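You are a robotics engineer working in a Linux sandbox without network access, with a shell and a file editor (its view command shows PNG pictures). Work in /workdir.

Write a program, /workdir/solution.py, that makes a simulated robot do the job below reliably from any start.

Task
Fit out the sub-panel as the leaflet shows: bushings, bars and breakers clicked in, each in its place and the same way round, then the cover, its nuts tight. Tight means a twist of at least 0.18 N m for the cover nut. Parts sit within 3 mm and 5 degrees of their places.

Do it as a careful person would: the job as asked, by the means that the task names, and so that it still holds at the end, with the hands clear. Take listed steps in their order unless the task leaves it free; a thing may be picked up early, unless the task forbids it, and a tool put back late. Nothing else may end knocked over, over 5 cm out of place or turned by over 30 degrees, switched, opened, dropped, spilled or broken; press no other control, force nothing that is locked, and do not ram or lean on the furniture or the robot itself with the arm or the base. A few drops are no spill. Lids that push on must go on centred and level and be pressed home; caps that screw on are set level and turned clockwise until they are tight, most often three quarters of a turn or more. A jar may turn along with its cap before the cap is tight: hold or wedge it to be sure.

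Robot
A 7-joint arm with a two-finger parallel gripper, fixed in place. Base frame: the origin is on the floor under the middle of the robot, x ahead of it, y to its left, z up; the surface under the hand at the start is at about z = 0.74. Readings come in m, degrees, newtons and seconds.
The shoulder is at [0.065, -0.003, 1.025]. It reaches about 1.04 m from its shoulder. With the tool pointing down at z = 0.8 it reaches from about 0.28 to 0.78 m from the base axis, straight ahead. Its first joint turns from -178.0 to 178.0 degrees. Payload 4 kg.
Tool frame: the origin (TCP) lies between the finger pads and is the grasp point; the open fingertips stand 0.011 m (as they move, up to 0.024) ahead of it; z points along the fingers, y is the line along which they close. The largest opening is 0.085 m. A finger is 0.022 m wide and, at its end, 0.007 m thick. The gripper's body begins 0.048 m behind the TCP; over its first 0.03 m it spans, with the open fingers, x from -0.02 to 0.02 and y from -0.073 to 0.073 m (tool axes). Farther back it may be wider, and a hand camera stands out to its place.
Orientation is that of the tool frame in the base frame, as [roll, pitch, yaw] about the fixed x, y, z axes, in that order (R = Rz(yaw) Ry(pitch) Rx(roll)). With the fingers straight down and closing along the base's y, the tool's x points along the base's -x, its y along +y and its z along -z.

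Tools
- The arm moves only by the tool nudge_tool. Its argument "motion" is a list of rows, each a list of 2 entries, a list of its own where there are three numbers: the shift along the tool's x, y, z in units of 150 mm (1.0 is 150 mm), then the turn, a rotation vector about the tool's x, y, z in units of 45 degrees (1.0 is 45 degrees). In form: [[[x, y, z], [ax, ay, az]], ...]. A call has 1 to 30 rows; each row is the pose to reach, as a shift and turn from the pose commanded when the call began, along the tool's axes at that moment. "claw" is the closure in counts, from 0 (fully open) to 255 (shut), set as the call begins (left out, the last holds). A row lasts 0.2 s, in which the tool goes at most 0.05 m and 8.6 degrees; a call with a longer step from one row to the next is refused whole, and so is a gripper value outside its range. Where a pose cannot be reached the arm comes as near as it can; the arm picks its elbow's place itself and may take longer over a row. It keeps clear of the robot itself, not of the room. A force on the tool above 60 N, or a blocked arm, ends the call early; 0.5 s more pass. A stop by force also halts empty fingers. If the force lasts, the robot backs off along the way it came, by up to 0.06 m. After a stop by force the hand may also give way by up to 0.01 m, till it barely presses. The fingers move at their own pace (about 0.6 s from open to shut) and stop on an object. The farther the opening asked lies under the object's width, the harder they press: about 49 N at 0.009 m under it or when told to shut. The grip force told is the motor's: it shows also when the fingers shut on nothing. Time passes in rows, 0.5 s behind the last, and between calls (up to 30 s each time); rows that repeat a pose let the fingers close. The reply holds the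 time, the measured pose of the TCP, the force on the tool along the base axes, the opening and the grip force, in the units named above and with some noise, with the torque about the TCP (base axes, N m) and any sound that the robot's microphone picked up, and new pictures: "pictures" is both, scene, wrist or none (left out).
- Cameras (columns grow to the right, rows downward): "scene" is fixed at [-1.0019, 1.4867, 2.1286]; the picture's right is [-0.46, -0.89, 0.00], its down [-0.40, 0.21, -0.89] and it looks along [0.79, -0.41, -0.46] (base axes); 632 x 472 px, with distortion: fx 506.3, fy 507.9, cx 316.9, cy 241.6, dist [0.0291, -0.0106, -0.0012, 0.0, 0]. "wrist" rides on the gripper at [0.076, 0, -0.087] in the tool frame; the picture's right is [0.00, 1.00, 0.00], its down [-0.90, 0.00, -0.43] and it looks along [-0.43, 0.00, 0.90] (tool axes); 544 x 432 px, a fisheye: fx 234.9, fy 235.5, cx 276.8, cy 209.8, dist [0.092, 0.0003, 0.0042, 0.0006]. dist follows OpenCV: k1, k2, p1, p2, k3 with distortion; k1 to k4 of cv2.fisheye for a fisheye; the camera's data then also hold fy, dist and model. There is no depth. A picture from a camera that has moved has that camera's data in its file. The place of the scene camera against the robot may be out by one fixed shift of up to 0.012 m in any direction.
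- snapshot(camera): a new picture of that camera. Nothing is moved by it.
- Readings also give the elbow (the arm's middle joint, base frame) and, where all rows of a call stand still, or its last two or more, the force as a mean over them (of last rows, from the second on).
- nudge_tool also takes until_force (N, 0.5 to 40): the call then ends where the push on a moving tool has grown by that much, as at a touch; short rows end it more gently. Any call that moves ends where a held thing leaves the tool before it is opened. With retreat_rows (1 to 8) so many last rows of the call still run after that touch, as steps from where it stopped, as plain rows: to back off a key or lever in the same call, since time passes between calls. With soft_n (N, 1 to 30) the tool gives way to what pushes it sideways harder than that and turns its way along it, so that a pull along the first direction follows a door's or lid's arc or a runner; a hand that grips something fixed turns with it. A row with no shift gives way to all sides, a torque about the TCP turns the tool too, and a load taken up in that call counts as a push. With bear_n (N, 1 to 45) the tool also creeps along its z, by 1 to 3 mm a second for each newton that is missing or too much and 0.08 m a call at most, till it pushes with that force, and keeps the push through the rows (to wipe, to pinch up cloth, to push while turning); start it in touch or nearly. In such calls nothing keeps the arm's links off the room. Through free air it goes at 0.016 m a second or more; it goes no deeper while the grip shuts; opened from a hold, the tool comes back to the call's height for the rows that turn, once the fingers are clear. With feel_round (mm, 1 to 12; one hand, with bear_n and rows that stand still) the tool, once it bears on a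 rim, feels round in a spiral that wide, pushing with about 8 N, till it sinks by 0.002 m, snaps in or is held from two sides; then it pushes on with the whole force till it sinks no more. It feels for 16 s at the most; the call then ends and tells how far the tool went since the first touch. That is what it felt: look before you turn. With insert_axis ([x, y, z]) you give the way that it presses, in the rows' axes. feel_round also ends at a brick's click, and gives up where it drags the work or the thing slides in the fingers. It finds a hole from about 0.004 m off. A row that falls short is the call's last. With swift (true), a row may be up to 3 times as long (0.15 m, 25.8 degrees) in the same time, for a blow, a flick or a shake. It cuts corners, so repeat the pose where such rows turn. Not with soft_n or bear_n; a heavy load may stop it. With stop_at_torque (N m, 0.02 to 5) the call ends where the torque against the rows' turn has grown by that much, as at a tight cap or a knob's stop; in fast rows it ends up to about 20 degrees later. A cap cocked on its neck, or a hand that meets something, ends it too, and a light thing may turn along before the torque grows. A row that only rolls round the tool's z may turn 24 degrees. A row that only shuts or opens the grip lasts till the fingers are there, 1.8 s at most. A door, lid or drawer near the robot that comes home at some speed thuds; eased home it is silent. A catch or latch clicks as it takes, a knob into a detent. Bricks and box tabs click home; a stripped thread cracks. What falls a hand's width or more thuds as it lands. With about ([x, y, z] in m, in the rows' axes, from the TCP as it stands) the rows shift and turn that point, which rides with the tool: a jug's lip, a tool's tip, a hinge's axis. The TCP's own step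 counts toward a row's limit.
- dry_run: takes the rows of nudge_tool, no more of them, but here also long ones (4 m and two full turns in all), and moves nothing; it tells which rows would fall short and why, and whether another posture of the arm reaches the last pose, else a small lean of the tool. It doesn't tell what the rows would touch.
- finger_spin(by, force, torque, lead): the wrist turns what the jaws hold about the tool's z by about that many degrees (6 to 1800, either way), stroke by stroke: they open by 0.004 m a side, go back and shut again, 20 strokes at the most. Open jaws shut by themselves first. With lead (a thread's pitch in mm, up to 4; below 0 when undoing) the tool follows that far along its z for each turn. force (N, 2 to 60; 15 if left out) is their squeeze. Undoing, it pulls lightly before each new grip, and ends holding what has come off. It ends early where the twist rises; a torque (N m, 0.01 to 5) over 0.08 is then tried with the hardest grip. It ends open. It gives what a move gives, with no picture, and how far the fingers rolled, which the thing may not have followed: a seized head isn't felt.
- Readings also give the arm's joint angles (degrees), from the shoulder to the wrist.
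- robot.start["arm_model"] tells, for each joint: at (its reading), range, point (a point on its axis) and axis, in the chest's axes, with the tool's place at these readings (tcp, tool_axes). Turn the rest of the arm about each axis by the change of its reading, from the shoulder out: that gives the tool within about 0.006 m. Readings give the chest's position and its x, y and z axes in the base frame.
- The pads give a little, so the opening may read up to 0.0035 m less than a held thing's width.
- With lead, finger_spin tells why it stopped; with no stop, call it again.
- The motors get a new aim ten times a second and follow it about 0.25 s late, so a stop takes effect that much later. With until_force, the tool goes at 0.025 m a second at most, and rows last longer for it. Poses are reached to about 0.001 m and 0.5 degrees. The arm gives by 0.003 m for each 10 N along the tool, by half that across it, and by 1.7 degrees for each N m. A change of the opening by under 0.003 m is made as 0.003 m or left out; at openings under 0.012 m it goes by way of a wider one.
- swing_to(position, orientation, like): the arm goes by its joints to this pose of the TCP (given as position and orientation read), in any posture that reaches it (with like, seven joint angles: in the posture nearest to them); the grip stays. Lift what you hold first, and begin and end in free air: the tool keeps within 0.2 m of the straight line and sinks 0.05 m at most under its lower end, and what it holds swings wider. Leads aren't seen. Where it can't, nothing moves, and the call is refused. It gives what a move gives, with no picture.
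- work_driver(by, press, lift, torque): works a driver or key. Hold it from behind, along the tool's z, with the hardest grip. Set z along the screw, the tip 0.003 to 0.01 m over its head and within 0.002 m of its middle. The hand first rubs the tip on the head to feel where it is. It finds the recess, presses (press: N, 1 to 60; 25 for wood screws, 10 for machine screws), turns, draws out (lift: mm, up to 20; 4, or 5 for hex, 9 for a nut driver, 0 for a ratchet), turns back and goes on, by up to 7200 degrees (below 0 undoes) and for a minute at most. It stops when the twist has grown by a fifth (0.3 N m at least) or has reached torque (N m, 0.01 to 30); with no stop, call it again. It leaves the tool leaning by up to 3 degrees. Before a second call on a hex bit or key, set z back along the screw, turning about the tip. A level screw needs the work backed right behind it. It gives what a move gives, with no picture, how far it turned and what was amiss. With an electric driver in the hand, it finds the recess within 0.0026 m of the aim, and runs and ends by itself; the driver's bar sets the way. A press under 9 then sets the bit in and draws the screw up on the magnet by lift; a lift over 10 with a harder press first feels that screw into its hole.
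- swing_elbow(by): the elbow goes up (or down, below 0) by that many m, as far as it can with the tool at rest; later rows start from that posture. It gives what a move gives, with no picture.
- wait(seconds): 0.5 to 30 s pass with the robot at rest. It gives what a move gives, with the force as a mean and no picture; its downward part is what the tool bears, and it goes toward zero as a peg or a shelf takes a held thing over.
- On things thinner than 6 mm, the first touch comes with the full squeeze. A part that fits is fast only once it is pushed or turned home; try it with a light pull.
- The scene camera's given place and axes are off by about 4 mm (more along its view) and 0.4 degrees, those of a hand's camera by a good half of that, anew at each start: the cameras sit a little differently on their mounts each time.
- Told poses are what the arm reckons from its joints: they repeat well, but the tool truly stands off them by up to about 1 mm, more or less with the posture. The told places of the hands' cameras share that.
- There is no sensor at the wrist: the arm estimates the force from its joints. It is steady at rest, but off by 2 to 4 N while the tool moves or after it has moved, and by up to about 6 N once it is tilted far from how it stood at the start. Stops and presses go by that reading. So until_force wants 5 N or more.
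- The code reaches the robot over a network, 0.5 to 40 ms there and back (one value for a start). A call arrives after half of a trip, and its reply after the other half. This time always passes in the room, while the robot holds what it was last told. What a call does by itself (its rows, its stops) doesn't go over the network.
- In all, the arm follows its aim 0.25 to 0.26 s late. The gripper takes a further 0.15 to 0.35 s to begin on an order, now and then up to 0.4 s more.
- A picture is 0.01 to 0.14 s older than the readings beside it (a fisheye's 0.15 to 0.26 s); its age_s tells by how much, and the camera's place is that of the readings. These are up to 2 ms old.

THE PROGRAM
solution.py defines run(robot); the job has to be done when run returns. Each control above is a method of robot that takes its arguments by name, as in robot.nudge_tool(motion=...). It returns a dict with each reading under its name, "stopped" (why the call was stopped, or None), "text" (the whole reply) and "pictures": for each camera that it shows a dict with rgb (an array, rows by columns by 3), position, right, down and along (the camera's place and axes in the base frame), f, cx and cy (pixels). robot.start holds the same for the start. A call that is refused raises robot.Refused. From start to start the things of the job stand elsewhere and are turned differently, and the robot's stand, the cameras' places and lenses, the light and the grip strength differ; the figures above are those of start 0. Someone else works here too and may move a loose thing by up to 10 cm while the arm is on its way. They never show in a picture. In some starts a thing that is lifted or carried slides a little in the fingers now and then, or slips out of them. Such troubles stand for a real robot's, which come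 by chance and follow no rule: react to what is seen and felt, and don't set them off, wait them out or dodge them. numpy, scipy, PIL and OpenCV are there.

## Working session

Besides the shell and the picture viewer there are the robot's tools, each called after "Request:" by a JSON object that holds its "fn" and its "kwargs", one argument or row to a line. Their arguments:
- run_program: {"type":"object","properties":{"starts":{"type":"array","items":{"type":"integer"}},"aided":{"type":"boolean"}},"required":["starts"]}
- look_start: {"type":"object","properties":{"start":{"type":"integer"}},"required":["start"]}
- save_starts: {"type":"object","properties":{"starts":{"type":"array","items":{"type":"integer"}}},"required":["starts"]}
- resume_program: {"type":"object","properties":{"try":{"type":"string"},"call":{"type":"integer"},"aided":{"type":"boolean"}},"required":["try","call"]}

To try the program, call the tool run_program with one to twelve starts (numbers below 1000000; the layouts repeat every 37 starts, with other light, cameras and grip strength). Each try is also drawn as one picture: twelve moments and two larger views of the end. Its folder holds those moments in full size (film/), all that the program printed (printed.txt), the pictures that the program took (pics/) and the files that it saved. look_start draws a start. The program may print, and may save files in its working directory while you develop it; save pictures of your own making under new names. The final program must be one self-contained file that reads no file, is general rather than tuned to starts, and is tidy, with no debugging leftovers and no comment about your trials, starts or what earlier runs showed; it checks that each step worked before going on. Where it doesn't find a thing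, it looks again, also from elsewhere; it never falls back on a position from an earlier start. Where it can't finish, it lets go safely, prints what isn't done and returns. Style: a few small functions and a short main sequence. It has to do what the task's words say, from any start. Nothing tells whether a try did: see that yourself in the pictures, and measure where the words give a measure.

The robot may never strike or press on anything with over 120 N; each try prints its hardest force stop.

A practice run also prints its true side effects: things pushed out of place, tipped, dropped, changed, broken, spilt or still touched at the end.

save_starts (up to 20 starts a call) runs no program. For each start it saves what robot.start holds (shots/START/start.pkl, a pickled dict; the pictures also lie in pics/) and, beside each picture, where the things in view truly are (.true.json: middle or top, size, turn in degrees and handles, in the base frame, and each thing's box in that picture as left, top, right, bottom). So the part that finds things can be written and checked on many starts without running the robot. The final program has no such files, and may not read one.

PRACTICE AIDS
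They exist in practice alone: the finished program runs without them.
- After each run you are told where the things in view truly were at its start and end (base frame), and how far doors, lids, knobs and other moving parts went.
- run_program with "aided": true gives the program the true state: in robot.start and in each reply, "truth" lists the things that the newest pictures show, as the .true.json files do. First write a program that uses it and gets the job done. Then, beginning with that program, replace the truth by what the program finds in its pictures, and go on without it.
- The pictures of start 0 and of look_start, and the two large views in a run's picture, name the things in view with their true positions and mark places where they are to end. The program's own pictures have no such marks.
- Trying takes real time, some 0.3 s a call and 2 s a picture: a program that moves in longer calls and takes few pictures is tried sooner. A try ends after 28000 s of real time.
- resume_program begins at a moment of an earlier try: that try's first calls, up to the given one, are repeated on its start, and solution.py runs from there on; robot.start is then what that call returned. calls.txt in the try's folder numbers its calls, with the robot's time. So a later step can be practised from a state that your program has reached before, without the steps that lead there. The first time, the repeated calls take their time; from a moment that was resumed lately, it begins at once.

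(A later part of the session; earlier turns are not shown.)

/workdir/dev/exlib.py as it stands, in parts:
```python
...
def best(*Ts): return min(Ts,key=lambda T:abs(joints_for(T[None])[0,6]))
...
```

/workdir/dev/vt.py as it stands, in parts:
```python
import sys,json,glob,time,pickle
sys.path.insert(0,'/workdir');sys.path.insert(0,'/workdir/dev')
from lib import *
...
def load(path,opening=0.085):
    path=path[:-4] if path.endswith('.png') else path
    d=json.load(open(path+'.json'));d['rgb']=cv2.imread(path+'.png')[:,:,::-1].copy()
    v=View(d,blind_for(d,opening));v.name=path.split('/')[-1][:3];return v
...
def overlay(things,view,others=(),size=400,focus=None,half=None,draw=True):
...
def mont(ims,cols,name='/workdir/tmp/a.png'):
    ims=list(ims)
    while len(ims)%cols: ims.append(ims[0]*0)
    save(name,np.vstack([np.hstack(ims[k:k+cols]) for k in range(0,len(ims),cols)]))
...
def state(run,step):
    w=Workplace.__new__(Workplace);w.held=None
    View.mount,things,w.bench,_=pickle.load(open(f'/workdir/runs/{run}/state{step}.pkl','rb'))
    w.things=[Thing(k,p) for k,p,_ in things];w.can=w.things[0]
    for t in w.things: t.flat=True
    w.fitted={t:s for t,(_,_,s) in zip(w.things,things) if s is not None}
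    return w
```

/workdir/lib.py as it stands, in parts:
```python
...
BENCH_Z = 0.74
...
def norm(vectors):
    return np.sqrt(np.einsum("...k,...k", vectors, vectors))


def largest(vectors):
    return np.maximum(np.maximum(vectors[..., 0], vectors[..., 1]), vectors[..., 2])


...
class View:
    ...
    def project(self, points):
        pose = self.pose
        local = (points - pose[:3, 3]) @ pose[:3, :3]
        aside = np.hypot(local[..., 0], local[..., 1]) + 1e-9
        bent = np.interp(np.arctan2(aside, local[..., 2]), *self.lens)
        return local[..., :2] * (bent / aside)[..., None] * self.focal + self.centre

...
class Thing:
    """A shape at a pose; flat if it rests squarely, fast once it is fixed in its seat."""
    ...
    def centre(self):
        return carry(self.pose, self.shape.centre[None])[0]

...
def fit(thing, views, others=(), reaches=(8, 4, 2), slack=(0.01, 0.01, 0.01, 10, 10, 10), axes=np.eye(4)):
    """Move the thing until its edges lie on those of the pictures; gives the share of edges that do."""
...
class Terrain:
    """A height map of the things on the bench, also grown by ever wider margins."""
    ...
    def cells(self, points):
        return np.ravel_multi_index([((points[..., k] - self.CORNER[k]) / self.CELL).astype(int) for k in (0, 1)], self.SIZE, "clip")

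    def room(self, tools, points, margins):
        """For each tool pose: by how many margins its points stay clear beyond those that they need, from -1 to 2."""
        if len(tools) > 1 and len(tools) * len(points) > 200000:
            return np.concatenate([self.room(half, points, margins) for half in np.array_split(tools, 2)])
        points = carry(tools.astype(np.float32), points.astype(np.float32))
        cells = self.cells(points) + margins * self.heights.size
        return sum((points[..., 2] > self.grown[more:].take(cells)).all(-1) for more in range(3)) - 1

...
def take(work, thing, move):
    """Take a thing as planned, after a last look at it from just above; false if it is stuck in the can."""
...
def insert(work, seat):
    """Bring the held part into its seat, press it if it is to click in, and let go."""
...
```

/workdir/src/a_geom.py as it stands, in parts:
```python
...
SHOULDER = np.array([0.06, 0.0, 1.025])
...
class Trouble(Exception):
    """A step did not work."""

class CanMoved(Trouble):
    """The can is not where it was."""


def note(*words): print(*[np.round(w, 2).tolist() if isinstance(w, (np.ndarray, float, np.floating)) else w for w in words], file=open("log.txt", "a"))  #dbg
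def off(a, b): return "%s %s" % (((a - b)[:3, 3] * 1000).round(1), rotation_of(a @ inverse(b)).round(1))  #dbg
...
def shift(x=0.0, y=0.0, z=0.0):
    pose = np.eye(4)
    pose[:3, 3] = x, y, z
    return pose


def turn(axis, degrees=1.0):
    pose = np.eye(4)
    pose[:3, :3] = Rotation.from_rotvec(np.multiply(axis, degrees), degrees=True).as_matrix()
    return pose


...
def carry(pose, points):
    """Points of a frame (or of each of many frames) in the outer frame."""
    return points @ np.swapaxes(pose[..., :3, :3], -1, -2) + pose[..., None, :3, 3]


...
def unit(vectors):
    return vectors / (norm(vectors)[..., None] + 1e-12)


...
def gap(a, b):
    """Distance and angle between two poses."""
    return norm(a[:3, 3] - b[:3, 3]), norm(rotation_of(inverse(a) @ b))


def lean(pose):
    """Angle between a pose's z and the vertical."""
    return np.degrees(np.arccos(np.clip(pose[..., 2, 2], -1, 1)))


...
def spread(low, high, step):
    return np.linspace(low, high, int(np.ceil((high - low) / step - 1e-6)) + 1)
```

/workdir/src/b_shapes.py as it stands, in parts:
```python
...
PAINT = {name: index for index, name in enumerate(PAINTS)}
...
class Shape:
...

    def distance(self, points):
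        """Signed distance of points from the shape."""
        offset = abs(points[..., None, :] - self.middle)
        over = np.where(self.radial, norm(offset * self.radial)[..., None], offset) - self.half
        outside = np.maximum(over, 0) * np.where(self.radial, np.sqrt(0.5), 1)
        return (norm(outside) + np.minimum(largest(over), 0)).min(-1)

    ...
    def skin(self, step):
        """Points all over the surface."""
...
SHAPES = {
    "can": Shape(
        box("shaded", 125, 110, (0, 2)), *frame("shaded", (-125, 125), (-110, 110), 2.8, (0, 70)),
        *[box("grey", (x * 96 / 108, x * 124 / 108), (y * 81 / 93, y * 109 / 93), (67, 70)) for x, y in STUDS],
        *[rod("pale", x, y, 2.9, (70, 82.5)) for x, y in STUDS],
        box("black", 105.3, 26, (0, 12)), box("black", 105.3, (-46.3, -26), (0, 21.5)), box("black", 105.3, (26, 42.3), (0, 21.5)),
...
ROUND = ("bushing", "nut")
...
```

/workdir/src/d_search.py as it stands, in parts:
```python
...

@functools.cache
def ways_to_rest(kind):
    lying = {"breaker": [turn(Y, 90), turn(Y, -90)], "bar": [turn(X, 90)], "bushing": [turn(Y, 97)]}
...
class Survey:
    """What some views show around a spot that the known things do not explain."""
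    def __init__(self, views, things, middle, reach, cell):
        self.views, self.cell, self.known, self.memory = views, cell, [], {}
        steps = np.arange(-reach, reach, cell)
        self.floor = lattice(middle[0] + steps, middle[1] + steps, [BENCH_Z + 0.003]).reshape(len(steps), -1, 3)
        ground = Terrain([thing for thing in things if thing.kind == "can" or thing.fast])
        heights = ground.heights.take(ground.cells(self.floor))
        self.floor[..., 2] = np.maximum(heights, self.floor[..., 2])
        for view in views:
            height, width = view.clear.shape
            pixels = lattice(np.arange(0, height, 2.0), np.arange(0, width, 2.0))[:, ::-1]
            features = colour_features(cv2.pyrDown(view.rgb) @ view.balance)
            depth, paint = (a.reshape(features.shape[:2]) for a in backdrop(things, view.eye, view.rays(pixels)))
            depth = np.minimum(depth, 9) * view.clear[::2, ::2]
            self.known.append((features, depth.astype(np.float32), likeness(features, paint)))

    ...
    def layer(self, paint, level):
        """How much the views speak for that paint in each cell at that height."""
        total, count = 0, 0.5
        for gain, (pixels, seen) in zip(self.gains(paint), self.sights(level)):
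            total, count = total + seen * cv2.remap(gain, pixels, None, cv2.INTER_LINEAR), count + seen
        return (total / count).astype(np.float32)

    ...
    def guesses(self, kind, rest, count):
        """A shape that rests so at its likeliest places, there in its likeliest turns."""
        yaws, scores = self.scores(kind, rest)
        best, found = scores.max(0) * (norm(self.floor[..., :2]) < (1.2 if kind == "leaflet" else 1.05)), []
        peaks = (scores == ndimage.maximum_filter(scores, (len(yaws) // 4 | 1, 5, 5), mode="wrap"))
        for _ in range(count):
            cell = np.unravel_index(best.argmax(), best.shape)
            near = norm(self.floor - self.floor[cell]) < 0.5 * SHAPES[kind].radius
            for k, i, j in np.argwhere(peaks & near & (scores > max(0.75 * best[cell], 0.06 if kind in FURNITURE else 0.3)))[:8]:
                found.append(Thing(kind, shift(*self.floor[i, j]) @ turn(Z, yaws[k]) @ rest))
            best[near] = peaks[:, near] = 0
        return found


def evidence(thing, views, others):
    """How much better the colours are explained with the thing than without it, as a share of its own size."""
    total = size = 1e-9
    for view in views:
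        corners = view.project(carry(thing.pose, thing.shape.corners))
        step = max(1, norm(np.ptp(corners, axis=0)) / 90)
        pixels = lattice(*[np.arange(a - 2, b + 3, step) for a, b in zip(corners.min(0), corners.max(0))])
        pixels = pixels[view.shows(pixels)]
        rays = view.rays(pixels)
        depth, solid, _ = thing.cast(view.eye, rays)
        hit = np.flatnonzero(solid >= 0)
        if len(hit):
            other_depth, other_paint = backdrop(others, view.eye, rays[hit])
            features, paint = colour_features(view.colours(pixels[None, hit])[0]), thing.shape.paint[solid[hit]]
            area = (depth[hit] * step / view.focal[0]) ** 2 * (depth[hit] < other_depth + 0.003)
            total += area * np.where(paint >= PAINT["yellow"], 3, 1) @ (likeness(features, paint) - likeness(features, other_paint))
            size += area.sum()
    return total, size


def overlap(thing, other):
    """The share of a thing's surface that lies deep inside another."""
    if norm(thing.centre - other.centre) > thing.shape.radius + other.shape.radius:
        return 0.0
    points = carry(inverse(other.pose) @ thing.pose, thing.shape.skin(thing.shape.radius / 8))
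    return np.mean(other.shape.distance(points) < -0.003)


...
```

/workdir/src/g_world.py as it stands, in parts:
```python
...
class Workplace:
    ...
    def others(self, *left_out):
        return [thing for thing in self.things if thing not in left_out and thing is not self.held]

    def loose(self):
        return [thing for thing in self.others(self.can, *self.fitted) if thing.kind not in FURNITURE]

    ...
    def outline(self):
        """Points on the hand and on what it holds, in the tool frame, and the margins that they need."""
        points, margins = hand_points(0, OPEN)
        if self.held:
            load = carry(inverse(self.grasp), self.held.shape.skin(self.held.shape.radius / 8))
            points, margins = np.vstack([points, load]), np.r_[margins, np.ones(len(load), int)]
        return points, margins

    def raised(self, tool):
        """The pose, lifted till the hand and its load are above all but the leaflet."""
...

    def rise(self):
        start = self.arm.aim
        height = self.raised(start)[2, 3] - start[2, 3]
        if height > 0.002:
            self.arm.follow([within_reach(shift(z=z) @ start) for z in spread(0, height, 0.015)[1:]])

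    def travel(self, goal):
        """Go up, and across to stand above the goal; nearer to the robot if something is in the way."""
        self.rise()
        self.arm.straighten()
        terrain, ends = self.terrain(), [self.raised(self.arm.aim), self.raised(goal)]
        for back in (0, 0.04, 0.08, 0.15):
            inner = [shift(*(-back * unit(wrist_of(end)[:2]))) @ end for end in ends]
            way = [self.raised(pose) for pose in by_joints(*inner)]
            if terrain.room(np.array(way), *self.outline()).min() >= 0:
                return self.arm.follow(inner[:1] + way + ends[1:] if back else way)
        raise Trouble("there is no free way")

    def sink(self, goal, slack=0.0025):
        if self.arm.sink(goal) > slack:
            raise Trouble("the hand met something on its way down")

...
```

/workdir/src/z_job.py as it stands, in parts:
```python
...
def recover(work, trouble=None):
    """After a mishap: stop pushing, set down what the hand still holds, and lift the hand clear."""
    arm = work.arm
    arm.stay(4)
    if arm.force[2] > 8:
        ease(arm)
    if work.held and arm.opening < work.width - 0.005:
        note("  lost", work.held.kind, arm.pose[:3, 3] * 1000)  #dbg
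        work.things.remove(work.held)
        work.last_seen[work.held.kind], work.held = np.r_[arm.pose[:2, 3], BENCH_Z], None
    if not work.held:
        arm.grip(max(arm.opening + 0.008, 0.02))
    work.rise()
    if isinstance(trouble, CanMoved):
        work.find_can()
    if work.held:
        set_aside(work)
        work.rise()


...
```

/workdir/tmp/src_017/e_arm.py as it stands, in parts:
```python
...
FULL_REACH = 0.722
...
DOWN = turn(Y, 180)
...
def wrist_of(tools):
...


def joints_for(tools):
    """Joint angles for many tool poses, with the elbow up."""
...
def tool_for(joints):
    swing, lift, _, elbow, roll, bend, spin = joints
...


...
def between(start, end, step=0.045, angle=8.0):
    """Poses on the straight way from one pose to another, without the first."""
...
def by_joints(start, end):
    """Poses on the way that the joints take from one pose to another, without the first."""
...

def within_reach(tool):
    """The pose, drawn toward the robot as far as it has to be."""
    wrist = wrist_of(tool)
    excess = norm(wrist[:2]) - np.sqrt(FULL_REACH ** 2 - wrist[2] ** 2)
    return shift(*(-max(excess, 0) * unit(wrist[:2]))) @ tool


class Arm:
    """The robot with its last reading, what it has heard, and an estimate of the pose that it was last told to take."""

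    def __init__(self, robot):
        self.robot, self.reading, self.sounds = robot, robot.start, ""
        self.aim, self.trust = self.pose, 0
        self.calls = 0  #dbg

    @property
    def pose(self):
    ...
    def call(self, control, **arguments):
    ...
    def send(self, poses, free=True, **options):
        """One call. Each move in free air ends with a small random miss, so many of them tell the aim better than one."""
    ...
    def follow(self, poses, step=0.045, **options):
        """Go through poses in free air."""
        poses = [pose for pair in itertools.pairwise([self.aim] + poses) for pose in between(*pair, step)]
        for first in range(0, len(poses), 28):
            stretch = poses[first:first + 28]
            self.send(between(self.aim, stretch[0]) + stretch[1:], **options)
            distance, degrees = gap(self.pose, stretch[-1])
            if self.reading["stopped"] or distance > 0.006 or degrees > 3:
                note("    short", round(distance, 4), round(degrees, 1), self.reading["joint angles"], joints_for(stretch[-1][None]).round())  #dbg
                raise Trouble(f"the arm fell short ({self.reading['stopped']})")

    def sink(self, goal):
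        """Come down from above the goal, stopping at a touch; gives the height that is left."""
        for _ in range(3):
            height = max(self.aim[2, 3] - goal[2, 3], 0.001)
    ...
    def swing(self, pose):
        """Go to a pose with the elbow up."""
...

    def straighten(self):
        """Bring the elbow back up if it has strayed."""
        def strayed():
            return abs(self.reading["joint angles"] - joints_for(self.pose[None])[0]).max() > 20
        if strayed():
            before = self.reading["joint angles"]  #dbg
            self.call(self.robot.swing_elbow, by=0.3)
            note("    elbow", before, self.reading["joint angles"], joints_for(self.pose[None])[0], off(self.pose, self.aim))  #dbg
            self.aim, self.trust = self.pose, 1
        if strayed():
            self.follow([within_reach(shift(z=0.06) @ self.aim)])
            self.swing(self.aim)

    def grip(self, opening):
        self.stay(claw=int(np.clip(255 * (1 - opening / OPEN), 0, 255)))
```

```bash
cd /workdir && f(){ grep -v "elbow\|  can \|inspected\|  press \|snap " runs/020_start$1/log.txt | awk "/STEP $2 /,/STEP $3 /" | cut -c1-135; }; echo == 0; f 0 1 5 | grep -v "hover\|aligned" | head -95
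```

```text
== 0
STEP 1 call 80 t 241.0
  found bushing [633.81, 90.66, 759.34] lean 97.0 True share 0.43 gain 2.03
 move bushing call 84 t 252.5 cost 16.56 False w 23.4 tilt 7.0 7.0 9.5 [680.0, 4.54, 776.12]
  grip 25.9 23.4 [ 0.6 -0.3  2.4] [ 0.  -0.2  0.3]
  hold 0.17 0.37 [-1.3 -0.4  6. ] [ 0.  -3.1 -0.2]
  put [0.5 0.5 2.5] [ 0.  -0.   0.3] [-0.5, 0.0, 6.1]
  found bushing [680.44, 8.58, 752.92] lean 97.0 True share 0.55 gain 1.79
 move bushing call 104 t 301.3 cost 9.07 False w 23.4 tilt 52.0 45.0 9.5 [369.89, 316.0, 777.53]
  grip 24.0 23.4 [-0.3  0.1 -0.7] [-0.2 -0.  -0.2]
  hold 0.16 0.33 [ 1.1 -0.5 -0.8] [ 0.  -2.5 -0. ]
  put [-0.  -0.3  2.9] [ 0.2 -0.1  0.1] [-1.9, -2.3, 6.5]
  found bushing [388.67, 315.51, 756.65] lean 0.0 True share 0.33 gain 1.1
 move bushing call 126 t 356.2 cost 0.75 True w 23.4 tilt 0.0 0.0 9.5 [419.83, 449.29, 795.29]
  grip 23.5 23.4 [0.1 0.4 0.6] [ 0.1 -0.2 -0.1]
    ! 140 thud stopped in row 4: the held thing left the tool; the commanded pose is  [1.7, -0.4, 1.0]
    short 0.11 107.0 [46.0, 32.5, 1.6, 92.8, -0.9, 55.2, 102.3] [[51.0, 44.0, 0.0, 70.0, -0.0, 66.0, -12.0]]
TROUBLE call 140: the arm fell short (stopped in row 4: the held thing left the tool; the commanded pose is now the measured one)
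  lost bushing [399.1, 340.4, 889.3]
  search bushing [399.1, 340.4, 740.0]
  found bushing [389.03, 262.32, 752.96] lean 97.0 True share 0.41 gain 1.73
  found bushing [388.84, 262.66, 753.34] lean 97.0 True share 0.51 gain 1.89
 move bushing call 160 t 421.2 cost 12.09 False w 23.4 tilt 52.0 45.0 9.5 [398.08, 298.54, 775.48]
  grip 24.0 23.4 [-0.   0.3  0.3] [-0.1  0.2 -0.3]
  hold 0.12 0.5 [-3.9 -0.1  1.8] [-0.  -1.7 -0. ]
  put [-0.2  0.5  0.6] [0.3 0.  0. ] [2.6, -2.1, -0.1]
  found bushing [387.0, 316.53, 756.68] lean 0.0 True share 0.44 gain 1.52
 move bushing call 180 t 473.3 cost 0.75 True w 23.4 tilt 0.0 0.0 9.5 [419.83, 449.29, 795.29]
  grip 24.0 23.4 [-0.2 -0.7  0.1] [-0.1  0.1 -0. ]
  hold 0.05 0.41 [-0.6  0.2  1.4] [ 0.1  5.3 -0. ]
  hold 0.14 0.17 [ 0.9  0.1 -1.3] [ 0.1 -0.8 -0. ]
  entered [-0.2 -0.2  0.7] [-0.  -0.1 -0.1] [0.0, -0.39, 4.4]
  pressed True [-1.4 -1.  -1.1] [ 0.1  0.1 -0.1] [-2.33, -1.63, 4.39]
STEP 2 call 202 t 519.9
  found bushing [708.5, 110.33, 755.72] lean 70.69 False share 0.31 gain 1.7
 move bushing call 206 t 529.7 cost 13.02 False w 23.4 tilt 25.69 45.0 9.5 [368.76, 316.0, 781.89]
  grip 24.0 23.4 [ 0.4 -0.2 -0.5] [-0.1  0.  -0.2]
    ! 214  stopped in row 6: the held thing left the tool; the commanded pose is  [0.6, -1.7, 0.8]
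    short 0.0 0.1 [-3.0, 39.2, -15.0, 88.8, 7.1, 28.0, 8.8] [[6.0, 38.0, 0.0, 89.0, -13.0, 28.0, 25.0]]
TROUBLE call 214: the arm fell short (stopped in row 6: the held thing left the tool; the commanded pose is now the measured one)
  lost bushing [691.6, 103.6, 886.9]
  search bushing [691.6, 103.6, 740.0]
  found bushing [691.71, 87.63, 753.19] lean 97.0 True share 0.39 gain 1.73
  found bushing [692.01, 87.64, 752.97] lean 97.0 True share 0.41 gain 1.94
 move bushing call 235 t 598.4 cost 18.01 False w 33.3 tilt 8.6 8.6 9.5 [681.81, 5.53, 773.57]
  grip 34.1 33.3 [-0.1  0.3 -0. ] [ 0.1 -0.2 -0.2]
  hold 0.43 0.43 [ 0.6 -0.2 -1.1] [-0.  -0.  -0.1]
  put [-0.2 -0.4 -0.1] [-0.3 -0.1 -0.1] [-0.8, -1.0, 2.6]
  found bushing [680.53, 7.46, 753.03] lean 97.0 True share 0.53 gain 1.96
 move bushing call 252 t 638.4 cost 10.22 False w 23.4 tilt 52.0 45.0 9.5 [369.89, 316.0, 777.53]
  grip 24.0 23.4 [ 0.2 -0.  -0.2] [ 0.1 -0.2  0. ]
  hold 0.13 0.35 [ 1.4 -0.5 -0.3] [ 0.1 -2.3 -0.1]
  put [ 0.9 -0.6  1.6] [-0.1 -0.5  0. ] [0.2, -3.0, 5.2]
  found bushing [389.85, 314.72, 756.71] lean 0.0 True share 0.34 gain 1.15
 move bushing call 270 t 687.8 cost 1.9 True w 23.4 tilt 0.0 0.0 9.5 [465.25, 411.01, 801.95]
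  grip 24.0 23.4 [ 0.2 -0.6 -0.2] [ 0.2 -0.2  0.1]
  hold 0.27 0.36 [ 1.4 -0.1  0.9] [ 0.1  2.9 -0. ]
  hold 0.29 0.3 [-0.5  0.3  0.9] [ 0.   0.4 -0. ]
  entered [0.6 0.3 1. ] [-0.2 -0.2  0. ] [0.16, -0.14, 4.29]
  pressed True [ 0.8  1.2 -0.2] [ 0.1 -0.4  0.1] [0.69, 1.08, 4.19]
STEP 3 call 294 t 729.6
  found ground bar [619.01, 156.43, 751.91] lean 90.0 True share 0.42 gain 0.52
 move ground bar call 300 t 738.5 cost 23.91 False w 21.2 tilt 0.0 0.0 9.5 [398.0, 316.0, 768.71]
  grip 19.9 21.2 [0.9 0.1 0.2] [0.1 0.  0. ]
    ! 307  stopped in row 3: the held thing left the tool; the commanded pose is  [1.1, 1.7, -0.1]
    short 0.0 0.1 [16.5, 50.2, 1.9, 74.8, -1.8, 55.2, -80.5] [[16.0, 50.0, 0.0, 75.0, -0.0, 55.0, -82.0]]
TROUBLE call 307: the arm fell short (stopped in row 3: the held thing left the tool; the commanded pose is now the measured one)
  lost ground bar [619.2, 156.5, 804.4]
  search ground bar [619.2, 156.5, 740.0]
  found ground bar [619.2, 155.01, 752.13] lean 94.52 False share 0.24 gain 0.32
  found ground bar [618.31, 154.76, 756.31] lean 58.82 False share 0.45 gain 0.59
 move ground bar call 325 t 796.1 cost inf True w 12.0 tilt 90.0 90.0 4.5 [0.0, 0.0, 0.0]
  found neutral bar [681.61, 206.98, 752.43] lean 95.63 False share 0.5 gain 0.7
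 park neutral bar 2.73
  grip 20.4 21.2 [ 0.2 -0.4  0. ] [-0.2 -0.   0. ]
  hold 0.33 0.42 [ 0.6  0.9 -1.6] [0.1 0.9 0.3]
    ! 340  stopped in row 22: the force on the tool changed by as much as was ask [1.0, -1.0, 0.6]
  put [0.5 0.3 3.1] [-0.3 -0.4 -0.1] [0.3, -1.6, 6.0]
  found ground bar [618.6, 154.66, 754.13] lean 110.22 False share 0.27 gain 0.37
 move ground bar call 348 t 847.8 cost inf True w 12.0 tilt 90.0 90.0 4.5 [0.0, 0.0, 0.0]
  found double breaker [607.04, 249.57, 785.25] lean 0.0 True share 0.38 gain 0.51
 park double breaker 0.37
  grip 42.0 42.0 [-0.2  0.   0.9] [-0.  -0.1  0.2]
  hold 0.33 0.37 [-0.3 -0.7  2.7] [-0.1  0.7  0. ]
  put [0.1 0.6 0.4] [0.1 0.3 0.1] [0.0, -0.5, 0.0]
  found ground bar [618.87, 154.83, 758.51] lean 112.19 False share 0.29 gain 0.43
 move ground bar call 370 t 900.6 cost 25.97 False w 75.0 tilt 7.22 15.0 9.5 [674.36, 181.48, 767.9]
  grip 75.1 75.0 [-0.4 -0.   0.9] [-0.1 -0.  -0.2]
  hold 0.06 0.31 [ 1.6 -0.  -0.4] [ 0.1 10.  -0.3]
    ! 384  stopped in row 22: the force on the tool changed by as much as was ask [1.7, 0.1, 1.3]
    ! 385  stopped in row 2: the force on the tool changed by as much as was aske [2.6, 0.1, 1.8]
TROUBLE call 385: the hand met something on its way down
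  found ground bar [617.73, 153.39, 759.86] lean 86.53 False share 0.24 gain 0.39
 move ground bar call 395 t 949.9 cost 23.92 False w 21.2 tilt 3.48 0.0 9.5 [680.0, 34.0, 768.71]
  grip 0.0 21.2 [-0.3  0.4 -0.6] [ 0.1  0.1 -0.1]
TROUBLE call 401: the fingers did not close on the ground bar
```

```bash
cd /workdir && f(){ grep -v "elbow\|inspected\|  press \|snap " runs/020_start$1/log.txt | awk "/STEP $2 /,/STEP $3 /" | cut -c1-135; }; echo == 23; f 23 10 11 | tail -n +12| head -32;  echo == 22; f 22 2 3 | head -22; echo == 14; f 14 3 4 | head -12; head -c 700 runs/020_start14/calls.txt; echo; grep -n "left the tool" runs/020_start*/calls.txt | cut -c1-220
```

```text
== 23
  grip 42.2 42.0 [-0.2  0.2  0.1] [-0.2 -0.   0.2]
  hold 0.19 0.46 [-0.2  0.4  6.9] [-0.7  0.2  0.1]
  can 0.51 [-0.2  0.3 -0.1] [ 0.  -0.1  0. ]
    ! 558  stopped in row 4: the held thing left the tool; the commanded pose is  [0.7, 1.1, 2.3]
  hold 0.06 0.08 [ 2.4  0.1 -3.8] [ 0.   3.3 -0. ]
TROUBLE call 560: the outlet breaker has shifted in the fingers
  lost outlet breaker [523.6, 440.4, 850.9]
  search outlet breaker [523.6, 440.4, 740.0]
  found arc fault breaker [731.37, 274.93, 785.67] lean 0.0 True share 0.44 gain 0.55
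  search outlet breaker [471.26, 487.56, 781.6]
  search outlet breaker [626.71, 245.3, 747.75]
  search outlet breaker [272.35, 676.25, 749.0]
TROUBLE call 613: no outlet breaker was found
  search outlet breaker [523.6, 440.4, 740.0]
  search outlet breaker [471.26, 487.56, 781.6]
  search outlet breaker [626.71, 245.3, 747.75]
  found arc fault breaker [861.45, -41.95, 763.7] lean 102.95 False share 0.2 gain 0.85
  search outlet breaker [272.35, 676.25, 749.0]
TROUBLE call 659: no outlet breaker was found
  search outlet breaker [523.6, 440.4, 740.0]
  search outlet breaker [471.26, 487.56, 781.6]
  search outlet breaker [626.71, 245.3, 747.75]
  search outlet breaker [272.35, 676.25, 749.0]
TROUBLE call 708: no outlet breaker was found
  search outlet breaker [523.6, 440.4, 740.0]
  search outlet breaker [471.26, 487.56, 781.6]
  search outlet breaker [626.71, 245.3, 747.75]
  found outlet breaker [769.93, -54.86, 741.93] lean 101.9 False share 0.27 gain 0.41
  gone arc fault breaker -0.06
  found arc fault breaker [1006.62, -100.51, 750.57] lean 105.42 False share 0.23 gain 0.77
  found arc fault breaker [1018.68, 178.34, 757.44] lean 75.61 False share 0.13 gain 0.55
  search outlet breaker [769.93, -54.86, 741.93]
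== 22
STEP 2 call 100 t 283.7
  found bushing [411.7, -94.54, 762.82] lean 0.0 True share 0.39 gain 1.18
 move bushing call 104 t 292.1 cost 1.4 True w 23.4 tilt 0.0 0.0 9.5 [489.99, 65.42, 800.63]
  hover 0.36 [-0.1  0.5 -0. ] [-0. -0. -0.]
  grip 23.2 23.4 [-0.5 -0.2  0.8] [ 0.1  0.  -0.1]
    ! 116 thud stopped in row 15: the held thing left the tool; the commanded pose is [0.6, -0.5, -2.1]
    short 0.0 0.3 [-11.4, 30.3, -29.6, 101.3, 18.6, 53.2, 1.1] [[9.0, 27.0, 0.0, 102.0, 0.0, 51.0, 18.0]]
TROUBLE call 116: the arm fell short (stopped in row 15: the held thing left the tool; the commanded pose is now the measured one)
  lost bushing [489.5, 66.0, 893.3]
  search bushing [489.5, 66.0, 740.0]
  found bushing [505.59, 16.92, 757.9] lean 76.26 False share 0.24 gain 1.41
  found bushing [505.77, 14.85, 753.2] lean 97.0 True share 0.22 gain 1.34
 move bushing call 141 t 357.6 cost inf True w 23.4 tilt 90.0 90.0 4.5 [0.0, 0.0, 0.0]
  found lighting breaker [507.13, -76.38, 785.4] lean 0.0 True share 0.44 gain 0.36
 park lighting breaker 0.37
  hover 0.37 [-0.  -0.6 -0.1] [-0.  -0.  -0.4]
  grip 41.8 42.0 [-0.1  0.1  0. ] [ 0.  -0.1 -0.1]
  hold 0.21 0.3 [-2.5  0.4  4.5] [-0.8 -2.2 -0.2]
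  put [0.6 0.2 0.1] [ 0.  -0.3  0. ] [1.5, 0.1, -2.9]
  found bushing [501.35, 17.71, 759.15] lean 97.0 True share 0.23 gain 1.5
 move bushing call 164 t 415.9 cost inf True w 23.4 tilt 90.0 90.0 4.5 [0.0, 0.0, 0.0]
TROUBLE call 164: the bushing cannot be taken
== 14
STEP 3 call 225 t 544.1
  found ground bar [549.66, -109.01, 752.56] lean 94.89 False share 0.51 gain 0.5
 move ground bar call 230 t 553.9 cost 23.87 False w 75.0 tilt 10.11 15.0 9.5 [519.92, 95.74, 760.01]
  hover 0.36 [ 0.1  0.3 -0. ] [ 0.  -0.  -0.2]
  grip 74.8 75.0 [-0.2  0.3  0.3] [ 0.  -0.2  0.1]
  hold 0.33 0.46 [1.6 0.1 1.7] [ 0.1  8.  -0.1]
  put [-0.1  0.4  1.7] [-0.1  0.1  0.1] [-1.2, -1.5, 2.6]
  found ground bar [515.89, 97.98, 745.86] lean 90.0 True share 0.48 gain 0.44
 move ground bar call 248 t 596.8 cost 16.45 False w 75.0 tilt 45.0 45.0 9.5 [670.0, -367.97, 760.36]
  hover 0.4 [-0.2 -0.1  0.2] [0.  0.  0.3]
  grip 74.8 75.0 [-0.4 -0.1  0.2] [ 0.1  0.  -0.2]
  hold 0.34 0.68 [-0.6  0.1 -1.2] [0. 1. 0.]
1 1.1 s nudge_tool
2 9.0 s swing_to
3 9.7 s nudge_tool
4 12.1 s swing_to
5 12.8 s nudge_tool
6 15.0 s swing_to
7 15.7 s nudge_tool
8 17.9 s swing_to
9 18.6 s nudge_tool
10 20.6 s swing_to
11 21.3 s nudge_tool
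12 31.7 s nudge_tool
13 32.4 s nudge_tool
14 33.5 s swing_elbow
15 37.7 s nudge_tool
16 38.4 s nudge_tool
17 44.7 s nudge_tool
18 47.0 s nudge_tool
19 47.7 s nudge_tool
20 50.7 s nudge_tool
21 51.4 s nudge_tool
22 57.7 s nudge_tool
23 58.4 s nudge_tool
24 59.1 s nudge_tool
25 64.0 s nudge_tool
26 64.7 s nudge_tool
27 97.9 s nudge_tool
28 99.4 s nudge_tool
29 102.6 s nudge_tool
30 103.3 s nudge_tool
31 109.3 s nudge_tool
32 110.0 s nudge_tool
33 113.6 s nudge_tool
34 114.3 s nudge_tool
3
```

```bash
cd /workdir
cat > dev/mont2.py <<'E'
import sys,cv2,numpy as np
out,cols,half,size=sys.argv[1],int(sys.argv[2]),int(sys.argv[3]),int(sys.argv[4]);ims=[]
for f in sys.argv[5:]:
    im=cv2.imread(f);h,w=im.shape[:2];im=cv2.resize(im[max(0,h//2-half-30):h//2+half-30,w//2-half:w//2+half],(size,size),interpolation=cv2.INTER_CUBIC)
    cv2.putText(im,f.split('/')[1][4:]+' '+f.split('/')[-1][:3],(2,12),0,.4,(0,255,255),1);ims.append(im)
while len(ims)%cols: ims.append(ims[0]*0)
cv2.imwrite(out,np.vstack([np.hstack(ims[k:k+cols]) for k in range(0,len(ims),cols)]))
E
python3 - <<'E'
import json,glob
print(open(sorted(glob.glob('/workdir/runs/020_start23/pics/*wrist.json'))[30]).read()[:600])
E
ls runs/020_start23/pics | wc -l; ls runs/020_start22/pics/*wrist.png | tail -16 | tr '\n' ' '; sed -n '548,566p' runs/020_start23/calls.txt | tr '\n' ';'
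```

```text
{"position": [0.2917, 0.3846, 0.9543], "right": [-0.674, 0.6783, -0.2927], "down": [0.179, 0.5345, 0.826], "along": [0.7166, 0.5044, -0.4817], "f": 234.9, "cx": 276.8, "cy": 209.8, "fy": 235.5, "dist": [0.092, 0.0003, 0.0042, 0.0006], "model": "fisheye", "age_s": 0.218}
892
runs/020_start22/pics/256_wrist.png runs/020_start22/pics/258_wrist.png runs/020_start22/pics/262_wrist.png runs/020_start22/pics/265_wrist.png runs/020_start22/pics/269_wrist.png runs/020_start22/pics/271_wrist.png runs/020_start22/pics/275_wrist.png runs/020_start22/pics/277_wrist.png runs/020_start22/pics/281_wrist.png runs/020_start22/pics/284_wrist.png runs/020_start22/pics/288_wrist.png runs/020_start22/pics/290_wrist.png runs/020_start22/pics/294_wrist.png runs/020_start22/pics/296_wrist.png runs/020_start22/pics/300_wrist.png runs/020_start22/pics/303_wrist.png 548 1149.6 s nudge_tool;549 1151.2 s nudge_tool;550 1152.4 s nudge_tool;551 1154.1 s nudge_tool;552 1155.4 s swing_elbow;553 1156.3 s nudge_tool;554 1158.4 s swing_to;555 1164.8 s nudge_tool;556 1165.9 s nudge_tool;557 1166.7 s nudge_tool;558 1168.1 s nudge_tool;559 1171.0 s nudge_tool;560 1171.8 s nudge_tool;561 1173.2 s nudge_tool;562 1174.3 s nudge_tool;563 1175.2 s nudge_tool;564 1177.7 s swing_elbow;565 1179.1 s nudge_tool;566 1179.8 s nudge_tool;
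```

```bash
cd /workdir && cat >> dev/vt.py <<'E'
def by_call(run):
    """call number -> picture path (picture numbers count calls plus extra pictures)"""
    P=sorted(glob.glob(f'/workdir/runs/{run}/pics/*wrist.png'),key=lambda p:int(p.split('/')[-1].split('_')[0]))
    return P
def crop(v,p,r=.09,size=300):
    c=v.project(np.array([p]))[0];half=min(200,v.focal[0]*r/norm(p-v.eye));s=size/(2*half)
    im=cv2.warpAffine(v.rgb,np.array([[s,0,size/2-s*c[0]],[0,s,size/2-s*c[1]]]),(size,size),flags=cv2.INTER_CUBIC)
    cv2.putText(im,v.name,(2,12),0,.4,(255,255,0),1);return im
E
cat > dev/d1.py <<'E'
from vt import *
ims=[]
for run,step,p,lo,hi in (('020_start23',10,(.519,.395,.8),625,660),('020_start22',2,(.503,.016,.76),130,170)):
    w=state(run,step);P=[q for q in by_call(run) if lo<=int(q.split('/')[-1].split('_')[0])<=hi]
    print([q.split('/')[-1][:3] for q in P])
    ims+=[crop(load(q),np.array(p),.09,220) for q in P[:10]]
    while len(ims)%5: ims.append(ims[0]*0)
mont(ims,5)
E
python3 dev/d1.py
```

```text
['627', '629', '631', '634', '636', '639', '641', '643', '646', '648', '650', '652', '654', '656', '658']
['134', '147', '149', '151', '157', '159', '165', '167', '169']
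```

View /workdir/tmp/a.png

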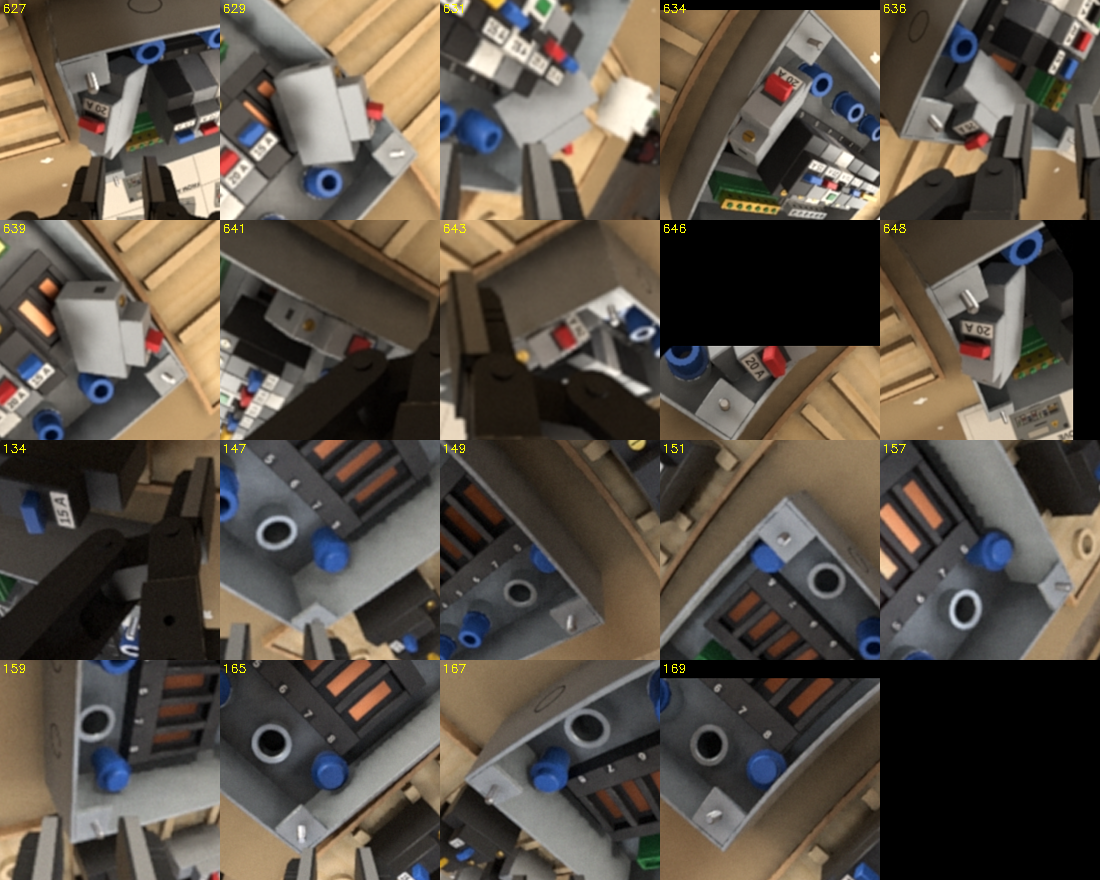

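```bash
cd /workdir && cat > dev/ed.py <<'E'
def sub(f,a,b,n=1):
    f='/workdir/src/'+f;s=open(f).read();assert s.count(a)>=1,(f,a);open(f,'w').write(s.replace(a,b) if n==0 else s.replace(a,b,n))
def cut(f,a,b,new):
    f='/workdir/src/'+f;s=open(f).read();i=s.index(a);j=s.index(b,i) if b else len(s);open(f,'w').write(s[:i]+new+s[j:])
E
cat > tmp/e.py <<'E'
import sys;sys.path.insert(0,'/workdir/dev')
from ed import *
cut('e_arm.py','def within_reach(','class Arm:','''def within_reach(tool):
    """The pose, drawn toward the robot and set more upright as far as it has to be."""
    for _ in range(12):
        wrist = wrist_of(tool)
        excess = norm(wrist[:2]) - np.sqrt(FULL_REACH ** 2 - wrist[2] ** 2)
        tool = shift(*(-max(excess, 0) * unit(wrist[:2]))) @ tool
        too_bent = joints_for(tool[None])[0, 5] - 114
        if too_bent < 0.2:
            break
        tool = tool @ turn(unit(np.cross(tool[2, :3], Z)), min(too_bent, 8) / 2)
    return tool


''')
cut('e_arm.py','            self.send(between(self.aim, stretch[0])','    def sink(','''            self.send(between(self.aim, stretch[0]) + stretch[1:], **options)
            if not self.reading["stopped"] and 0.004 < gap(self.pose, stretch[-1])[0] < 0.03:
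                self.send(between(self.aim, stretch[-1]), **options)
            distance, degrees = gap(self.pose, stretch[-1])
            if self.reading["stopped"] or distance > 0.006 or degrees > 3:
                note("    short", round(distance, 4), round(degrees, 1), self.reading["joint angles"], joints_for(stretch[-1][None]).round())  #dbg
                raise Trouble(f"the arm fell short ({self.reading['stopped']})")

''')
cut('e_arm.py','    def straighten(','    def grip(','''    def straighten(self):
        """Bring the elbow back up if it has strayed; gives how far it still stands to one side."""
        if abs(self.reading["joint angles"] - joints_for(self.pose[None])[0]).max() > 20:
            with suppress(Trouble):
                self.call(self.robot.swing_elbow, by=0.3)
                self.aim, self.trust = self.pose, 1
        return abs((self.reading["elbow"] - SHOULDER) @ unit(np.cross(Z, wrist_of(self.pose))))

''')
cut('g_world.py','    def rise(self):','    def sink(self','''    def climb(self, height):
        if height > 0.002:
            self.arm.follow([within_reach(shift(z=z) @ self.arm.aim) for z in spread(0, height, 0.015)[1:]])

    def rise(self):
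        self.climb((self.raised(self.arm.aim) - self.arm.aim)[2, 3])

    def stand_back(self):
        """Go to an easy posture, high above the bench, from wherever the arm has got to."""
        note("  stand back", self.arm.reading["joint angles"])  #dbg
        with suppress(Trouble):
            self.climb(1.0 - self.arm.aim[2, 3])
        side = np.degrees(np.arctan2(*(self.arm.pose[:3, 3] - SHOULDER)[1::-1]))
        self.arm.swing(shift(*SHOULDER) @ turn(Z, side) @ shift(0.5, 0, 0) @ turn(Z, 180) @ DOWN)

    def lowered(self, way):
        """The way, brought down as far as there is room, so that a load has not far to fall."""
        terrain = Terrain(self.others() + [Thing("cover", self.can.pose @ shift(z=0.07))])
        points = carry(np.array(way), self.outline()[0])
        spare = np.maximum((points[..., 2] - terrain.grown[-1].take(terrain.cells(points))).min(1) - 0.006, 0)
        steps = np.arange(len(way))
        spare = (ndimage.minimum_filter1d(spare, 3, mode="nearest") + 0.03 * abs(steps - steps[:, None])).min(1)
        return [shift(z=-down) @ pose for down, pose in zip(spare, way)]

    def travel(self, goal):
        """Go up, and across to stand above the goal; nearer to the robot if something is in the way."""
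        arm, terrain = self.arm, self.terrain()
        if not self.held:
            self.rise()
        if arm.straighten() > 0.17 and not self.held:
            self.stand_back()
        ends = [self.raised(arm.aim), self.raised(goal)]
        for back in (0, 0.04, 0.08, 0.15):
            inner = [shift(*(-back * unit(wrist_of(end)[:2]))) @ end for end in ends]
            way = ends[:1] + between(ends[0], inner[0]) + [self.raised(pose) for pose in by_joints(*inner)] + between(inner[1], ends[1])
            way = [pose for pose, last in zip(way, [arm.aim] + way) if pose is way[0] or max(np.divide(gap(pose, last), (0.001, 0.3))) > 1]
            if terrain.room(np.array(way), *self.outline()).min() >= 0:
                way = self.lowered(way) if self.held else way
                self.climb((way[0] - arm.aim)[2, 3])
                return arm.follow(way[1:] or way)
        raise Trouble("there is no free way")

''')
sub('z_job.py','''        arm.grip(max(arm.opening + 0.008, 0.02))
    work.rise()
''','''        arm.grip(max(arm.opening + 0.008, 0.02))
    try:
        work.rise()
    except Trouble:
        work.stand_back()
    if isinstance(trouble, FellShort):
        work.stand_back()
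''')
sub('a_geom.py','class CanMoved','''class FellShort(Trouble):
    """The arm could not take a pose in free air."""


class CanMoved''')
sub('e_arm.py','''                raise Trouble(f"the arm fell short ({self.reading['stopped']})")''','''                raise Trouble(self.reading["stopped"]) if self.reading["stopped"] else FellShort("the arm fell short")''')
sub('z_job.py','''    try:
        work.rise()
    except Trouble:
        work.stand_back()
    if isinstance(trouble, FellShort):
        work.stand_back()
''','''    work.stand_back() if isinstance(trouble, FellShort) else work.rise()
''')
sub('z_job.py','''    work.stand_back() if isinstance(trouble, FellShort) else work.rise()
''','''    if isinstance(trouble, FellShort):
        work.stand_back()
    work.rise()
''')
E
python3 tmp/e.py && ./build.sh && python3 - <<'E'
import sys;sys.path.insert(0,'dev')
from vt import *
t=tool_for([-34,71,0,22,29,124,-138]);u=within_reach(t);print(joints_for(u[None]).round(),off(u,t),lean(t),lean(u))
h=shift(*SHOULDER) @ turn(Z, 30) @ shift(0.5, 0, 0) @ turn(Z, 180) @ DOWN;print(joints_for(h[None]).round())
h=shift(*SHOULDER) @ turn(Z, 30) @ shift(0.5, 0, 0) @ DOWN;print(joints_for(h[None]).round())
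import pickle;print(pickle.load(open('shots/1/start.pkl','rb')).keys())
E
```

```text
[[ -35.   64.    0.   34.   23.  114. -141.]] [0. 0. 0.] [-0. -7. -0.] 134.01391011638697 141.00824596619637
[[30. 27.  0. 75. -0. 78. -0.]]
[[ 30.  27.   0.  75.   0.  78. 180.]]
dict_keys(['stopped', 'text', 't', 'position', 'orientation', 'force', 'torque', 'width', 'grasp_force', 'joint angles', 'elbow', 'chest position', 'chest axes', 'pictures', 'arm_model'])
```

```bash
cd /workdir && cat > tmp/e.py <<'E'
import sys;sys.path.insert(0,'/workdir/dev')
from ed import *
cut('g_world.py','            way = ends[:1] + between(ends[0]','        raise Trouble("there is no free way")','''            way = [self.raised(pose) for pose in by_joints(*inner)]
            if terrain.room(np.array(way), *self.outline()).min() >= 0:
                way = ends[:1] + (between(ends[0], inner[0]) + way + between(inner[1], ends[1]) if back else way)
                way = self.lowered(way) if self.held else way
                self.climb((way[0] - arm.aim)[2, 3])
                return arm.follow(way[1:])
''')
# no support heights in the flat search any more
cut('d_search.py','        ground = Terrain(','        for view in views:','')
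sub('d_search.py','''def evidence(thing''','''    def tumbled(self, kind, count):
        """A shape in the poses, turned any way at all and up to a hand's width high, that suit the colours best."""
        shape, random = SHAPES[kind], np.random.default_rng(0)
        points = shape.skin(shape.radius / 12)
        paints = shape.paint[shape.distances(points).argmin(-1)]
        weights = np.where(paints >= PAINT["yellow"], 3.0, 1.0)
        chosen = random.choice(len(points), 160, p=weights / weights.sum())
        points, paints, body = points[chosen] - shape.centre, paints[chosen], shape.paint[0]
        points = np.vstack([0.85 * points, points[:60] + 0.01 * unit(points[:60])]).astype(np.float32)
        paints, paint = np.unique(np.r_[paints, [body] * 60], return_inverse=True)
        weights = np.r_[[1 / 160] * 160, [-0.5 / 60] * 60]
        volume = np.array([np.stack([self.layer(p, level) for level in range(int(0.125 / self.cell))], -1) for p in paints])

        def score(turns, places):
            cells = (points @ turns.inv().as_matrix().astype(np.float32) + places[:, None]) / self.cell + 0.5
            values = volume.take(np.ravel_multi_index((paint, *np.moveaxis(cells.astype(int), -1, 0)), volume.shape, "clip"))
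            return np.where(weights > 0, values - (cells[..., 2] < -0.5), np.maximum(values, 0)) @ weights

        filled = ndimage.uniform_filter(np.maximum(volume[np.unique(paint[:160])].max(0), 0), max(int(0.5 * shape.radius / self.cell), 2))
        peaks = np.argwhere(filled == ndimage.maximum_filter(filled, int(0.7 * shape.radius / self.cell) | 1))
        places = np.repeat(peaks[np.argsort(-filled[tuple(peaks.T)])[:10]] * self.cell, 300, 0)
        turns = Rotation.random(len(places), random_state=random)
        scores = score(turns, places)
        for size in np.geomspace(0.5, 0.06, 40):
            tried = Rotation.from_rotvec(random.normal(0, size, places.shape)) * turns
            moved = places + random.normal(0, 0.4 * size * shape.radius, places.shape)
            better = (new := score(tried, moved)) > scores
            turns[better], places[better], scores[better] = tried[better], moved[better], new[better]
        found, marks = [], []
        for index in np.argsort(-scores):
            thing = Thing(kind, shift(*(self.floor[0, 0] + places[index])) @ turn(turns[index].as_rotvec(degrees=True)) @ shift(*-shape.centre))
            mark = carry(thing.pose, shape.corners * ((0, 0, 1) if kind in ROUND else 1))
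            if all(norm(mark - other).max() > 0.4 * shape.radius for other in marks):
                found, marks = found + [thing], marks + [mark]
            if len(found) == count:
                break
        return found


def evidence(thing''')
sub('d_search.py','''        return found


    def tumbled''','''        return found

    def tumbled''')
cut('b_shapes.py','    def distance(self','    @functools.cache\n    def skin','''    def distances(self, points):
        """Signed distances of points from each solid."""
        offset = abs(points[..., None, :] - self.middle)
        over = np.where(self.radial, norm(offset * self.radial)[..., None], offset) - self.half
        outside = np.maximum(over, 0) * np.where(self.radial, np.sqrt(0.5), 1)
        return norm(outside) + np.minimum(largest(over), 0)

    def distance(self, points):
        return self.distances(points).min(-1)

''')
E
python3 tmp/e.py && ./build.sh && cat > dev/d2.py <<'E'
from vt import *
CASES={'a':('020_start23',10,'outlet breaker',(.5236,.4404),(.519,.395,.801),(617,628)),
'b':('020_start23',10,'outlet breaker',(.47,.487),(.519,.395,.801),(629,640)),
'c':('020_start22',2,'bushing',(.4895,.066),(.503,.016,.76),(140,152)),
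'd':('020_start5',9,'lighting breaker',(.521,.4086),(.516,.328,.789),(535,552)),
'e':('020_start5',9,'lighting breaker',(.452,.462),(.516,.328,.789),(553,564))}
def case(c):
    run,step,kind,mid,true,(lo,hi)=CASES[c];w=state(run,step)
    V=[load(q) for q in by_call(run) if lo<=int(q.split('/')[-1].split('_')[0])<=hi]
    L=[t for t in w.loose() if t.kind==kind]
    gone=min(L,key=lambda t:norm(t.centre[:2]-{'a':(.77,.136),'b':(.77,.136),'c':(.412,-.095),'d':(.665,.276),'e':(.665,.276)}[c]))
    return kind,V,[t for t in w.things if t is not gone],np.r_[mid,BENCH_Z],np.array(true)
if __name__=='__main__':
  ims=[]
  for c in sys.argv[1:]:
    kind,V,K,mid,true=case(c);t0=time.time()
    G=Survey(V,K,mid,.2,.004 if kind in ROUND else .005).tumbled(kind,30);t1=time.time();R=[]
    for i,g in enumerate(G):
        fit(g,V,K,(8,5));s=fit(g,V,K,(3,2));e,z=evidence(g,V,K);R.append((e*s*s*1e6,i,s,e/z,max(overlap(g,o) for o in K),g))
    R.sort(key=lambda r:-r[0]);print(c,[v.name for v in V],'%.1f %.1f s'%(t1-t0,time.time()-t1))
    for m,i,s,e,o,g in R[:5]: print('   %.0f #%d share %.2f gain %.2f ov %.2f'%(m,i,s,e,o),((g.centre-true)*1000).round(),'lean %.0f'%lean(g.pose))
    ims+=[overlay([R[0][-1]],v,K,size=200) for v in (V*3)[:5]]
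  mont(ims,5)
E
python3 dev/d2.py a b c d e
```

```text
a ['617', '620', '622', '627'] 1.1 0.9 s
   46 #24 share 0.35 gain 0.48 ov 0.00 [ 232. -176.   38.] lean 88
   16 #10 share 0.20 gain 0.47 ov 0.00 [ 234. -171.   26.] lean 84
   7 #4 share 0.21 gain 0.17 ov 0.00 [ 230. -176.   34.] lean 88
   5 #11 share 0.22 gain 0.12 ov 0.00 [ 221. -158.   30.] lean 91
   5 #1 share 0.16 gain 0.20 ov 0.00 [ 230. -175.   34.] lean 87
b ['629', '631', '634', '636', '639'] 1.1 1.6 s
   124 #26 share 0.19 gain 0.71 ov 0.00 [176. -41.  67.] lean 111
   112 #24 share 0.20 gain 0.55 ov 0.00 [162. -35.  59.] lean 116
   107 #25 share 0.19 gain 0.88 ov 0.00 [180. -52.  75.] lean 61
   89 #7 share 0.18 gain 0.63 ov 0.00 [169. -36.  61.] lean 104
   78 #8 share 0.17 gain 0.61 ov 0.00 [165. -33.  62.] lean 104
c ['147', '149', '151'] 1.0 1.3 s
   0 #15 share 0.04 gain 0.16 ov 0.00 [-223.  -63.   68.] lean 96
   0 #11 share 0.05 gain 0.14 ov 0.00 [-224.  -59.   64.] lean 97
   0 #5 share 0.04 gain 0.12 ov 0.00 [-206.  -62.   65.] lean 73
   0 #0 share 0.04 gain 0.08 ov 0.00 [-217.  -77.   55.] lean 114
   0 #3 share 0.04 gain 0.06 ov 0.00 [-210.  -66.   61.] lean 123
d ['536', '538', '540', '543', '546', '548', '550', '552'] 1.2 1.6 s
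   58 #3 share 0.29 gain 0.50 ov 0.00 [ -83. -158.   22.] lean 130
   39 #1 share 0.22 gain 0.40 ov 0.00 [ -84. -154.   22.] lean 74
   35 #22 share 0.27 gain 0.29 ov 0.00 [ -70. -156.   23.] lean 74
   31 #2 share 0.27 gain 0.27 ov 0.00 [ -84. -154.   29.] lean 115
   29 #20 share 0.22 gain 0.48 ov 0.00 [ -81. -160.   33.] lean 29
e ['554', '557'] 0.9 0.8 s
   3 #7 share 0.20 gain 0.06 ov 0.00 [-224.  116.  -14.] lean 73
   2 #24 share 0.14 gain 0.15 ov 0.00 [-202.   99.   -4.] lean 92
   2 #10 share 0.20 gain 0.04 ov 0.00 [-228.  108.  -12.] lean 83
   2 #27 share 0.14 gain 0.12 ov 0.00 [-208.  101.  -16.] lean 109
   1 #28 share 0.13 gain 0.09 ov 0.00 [-205.  124.   -3.] lean 49
```

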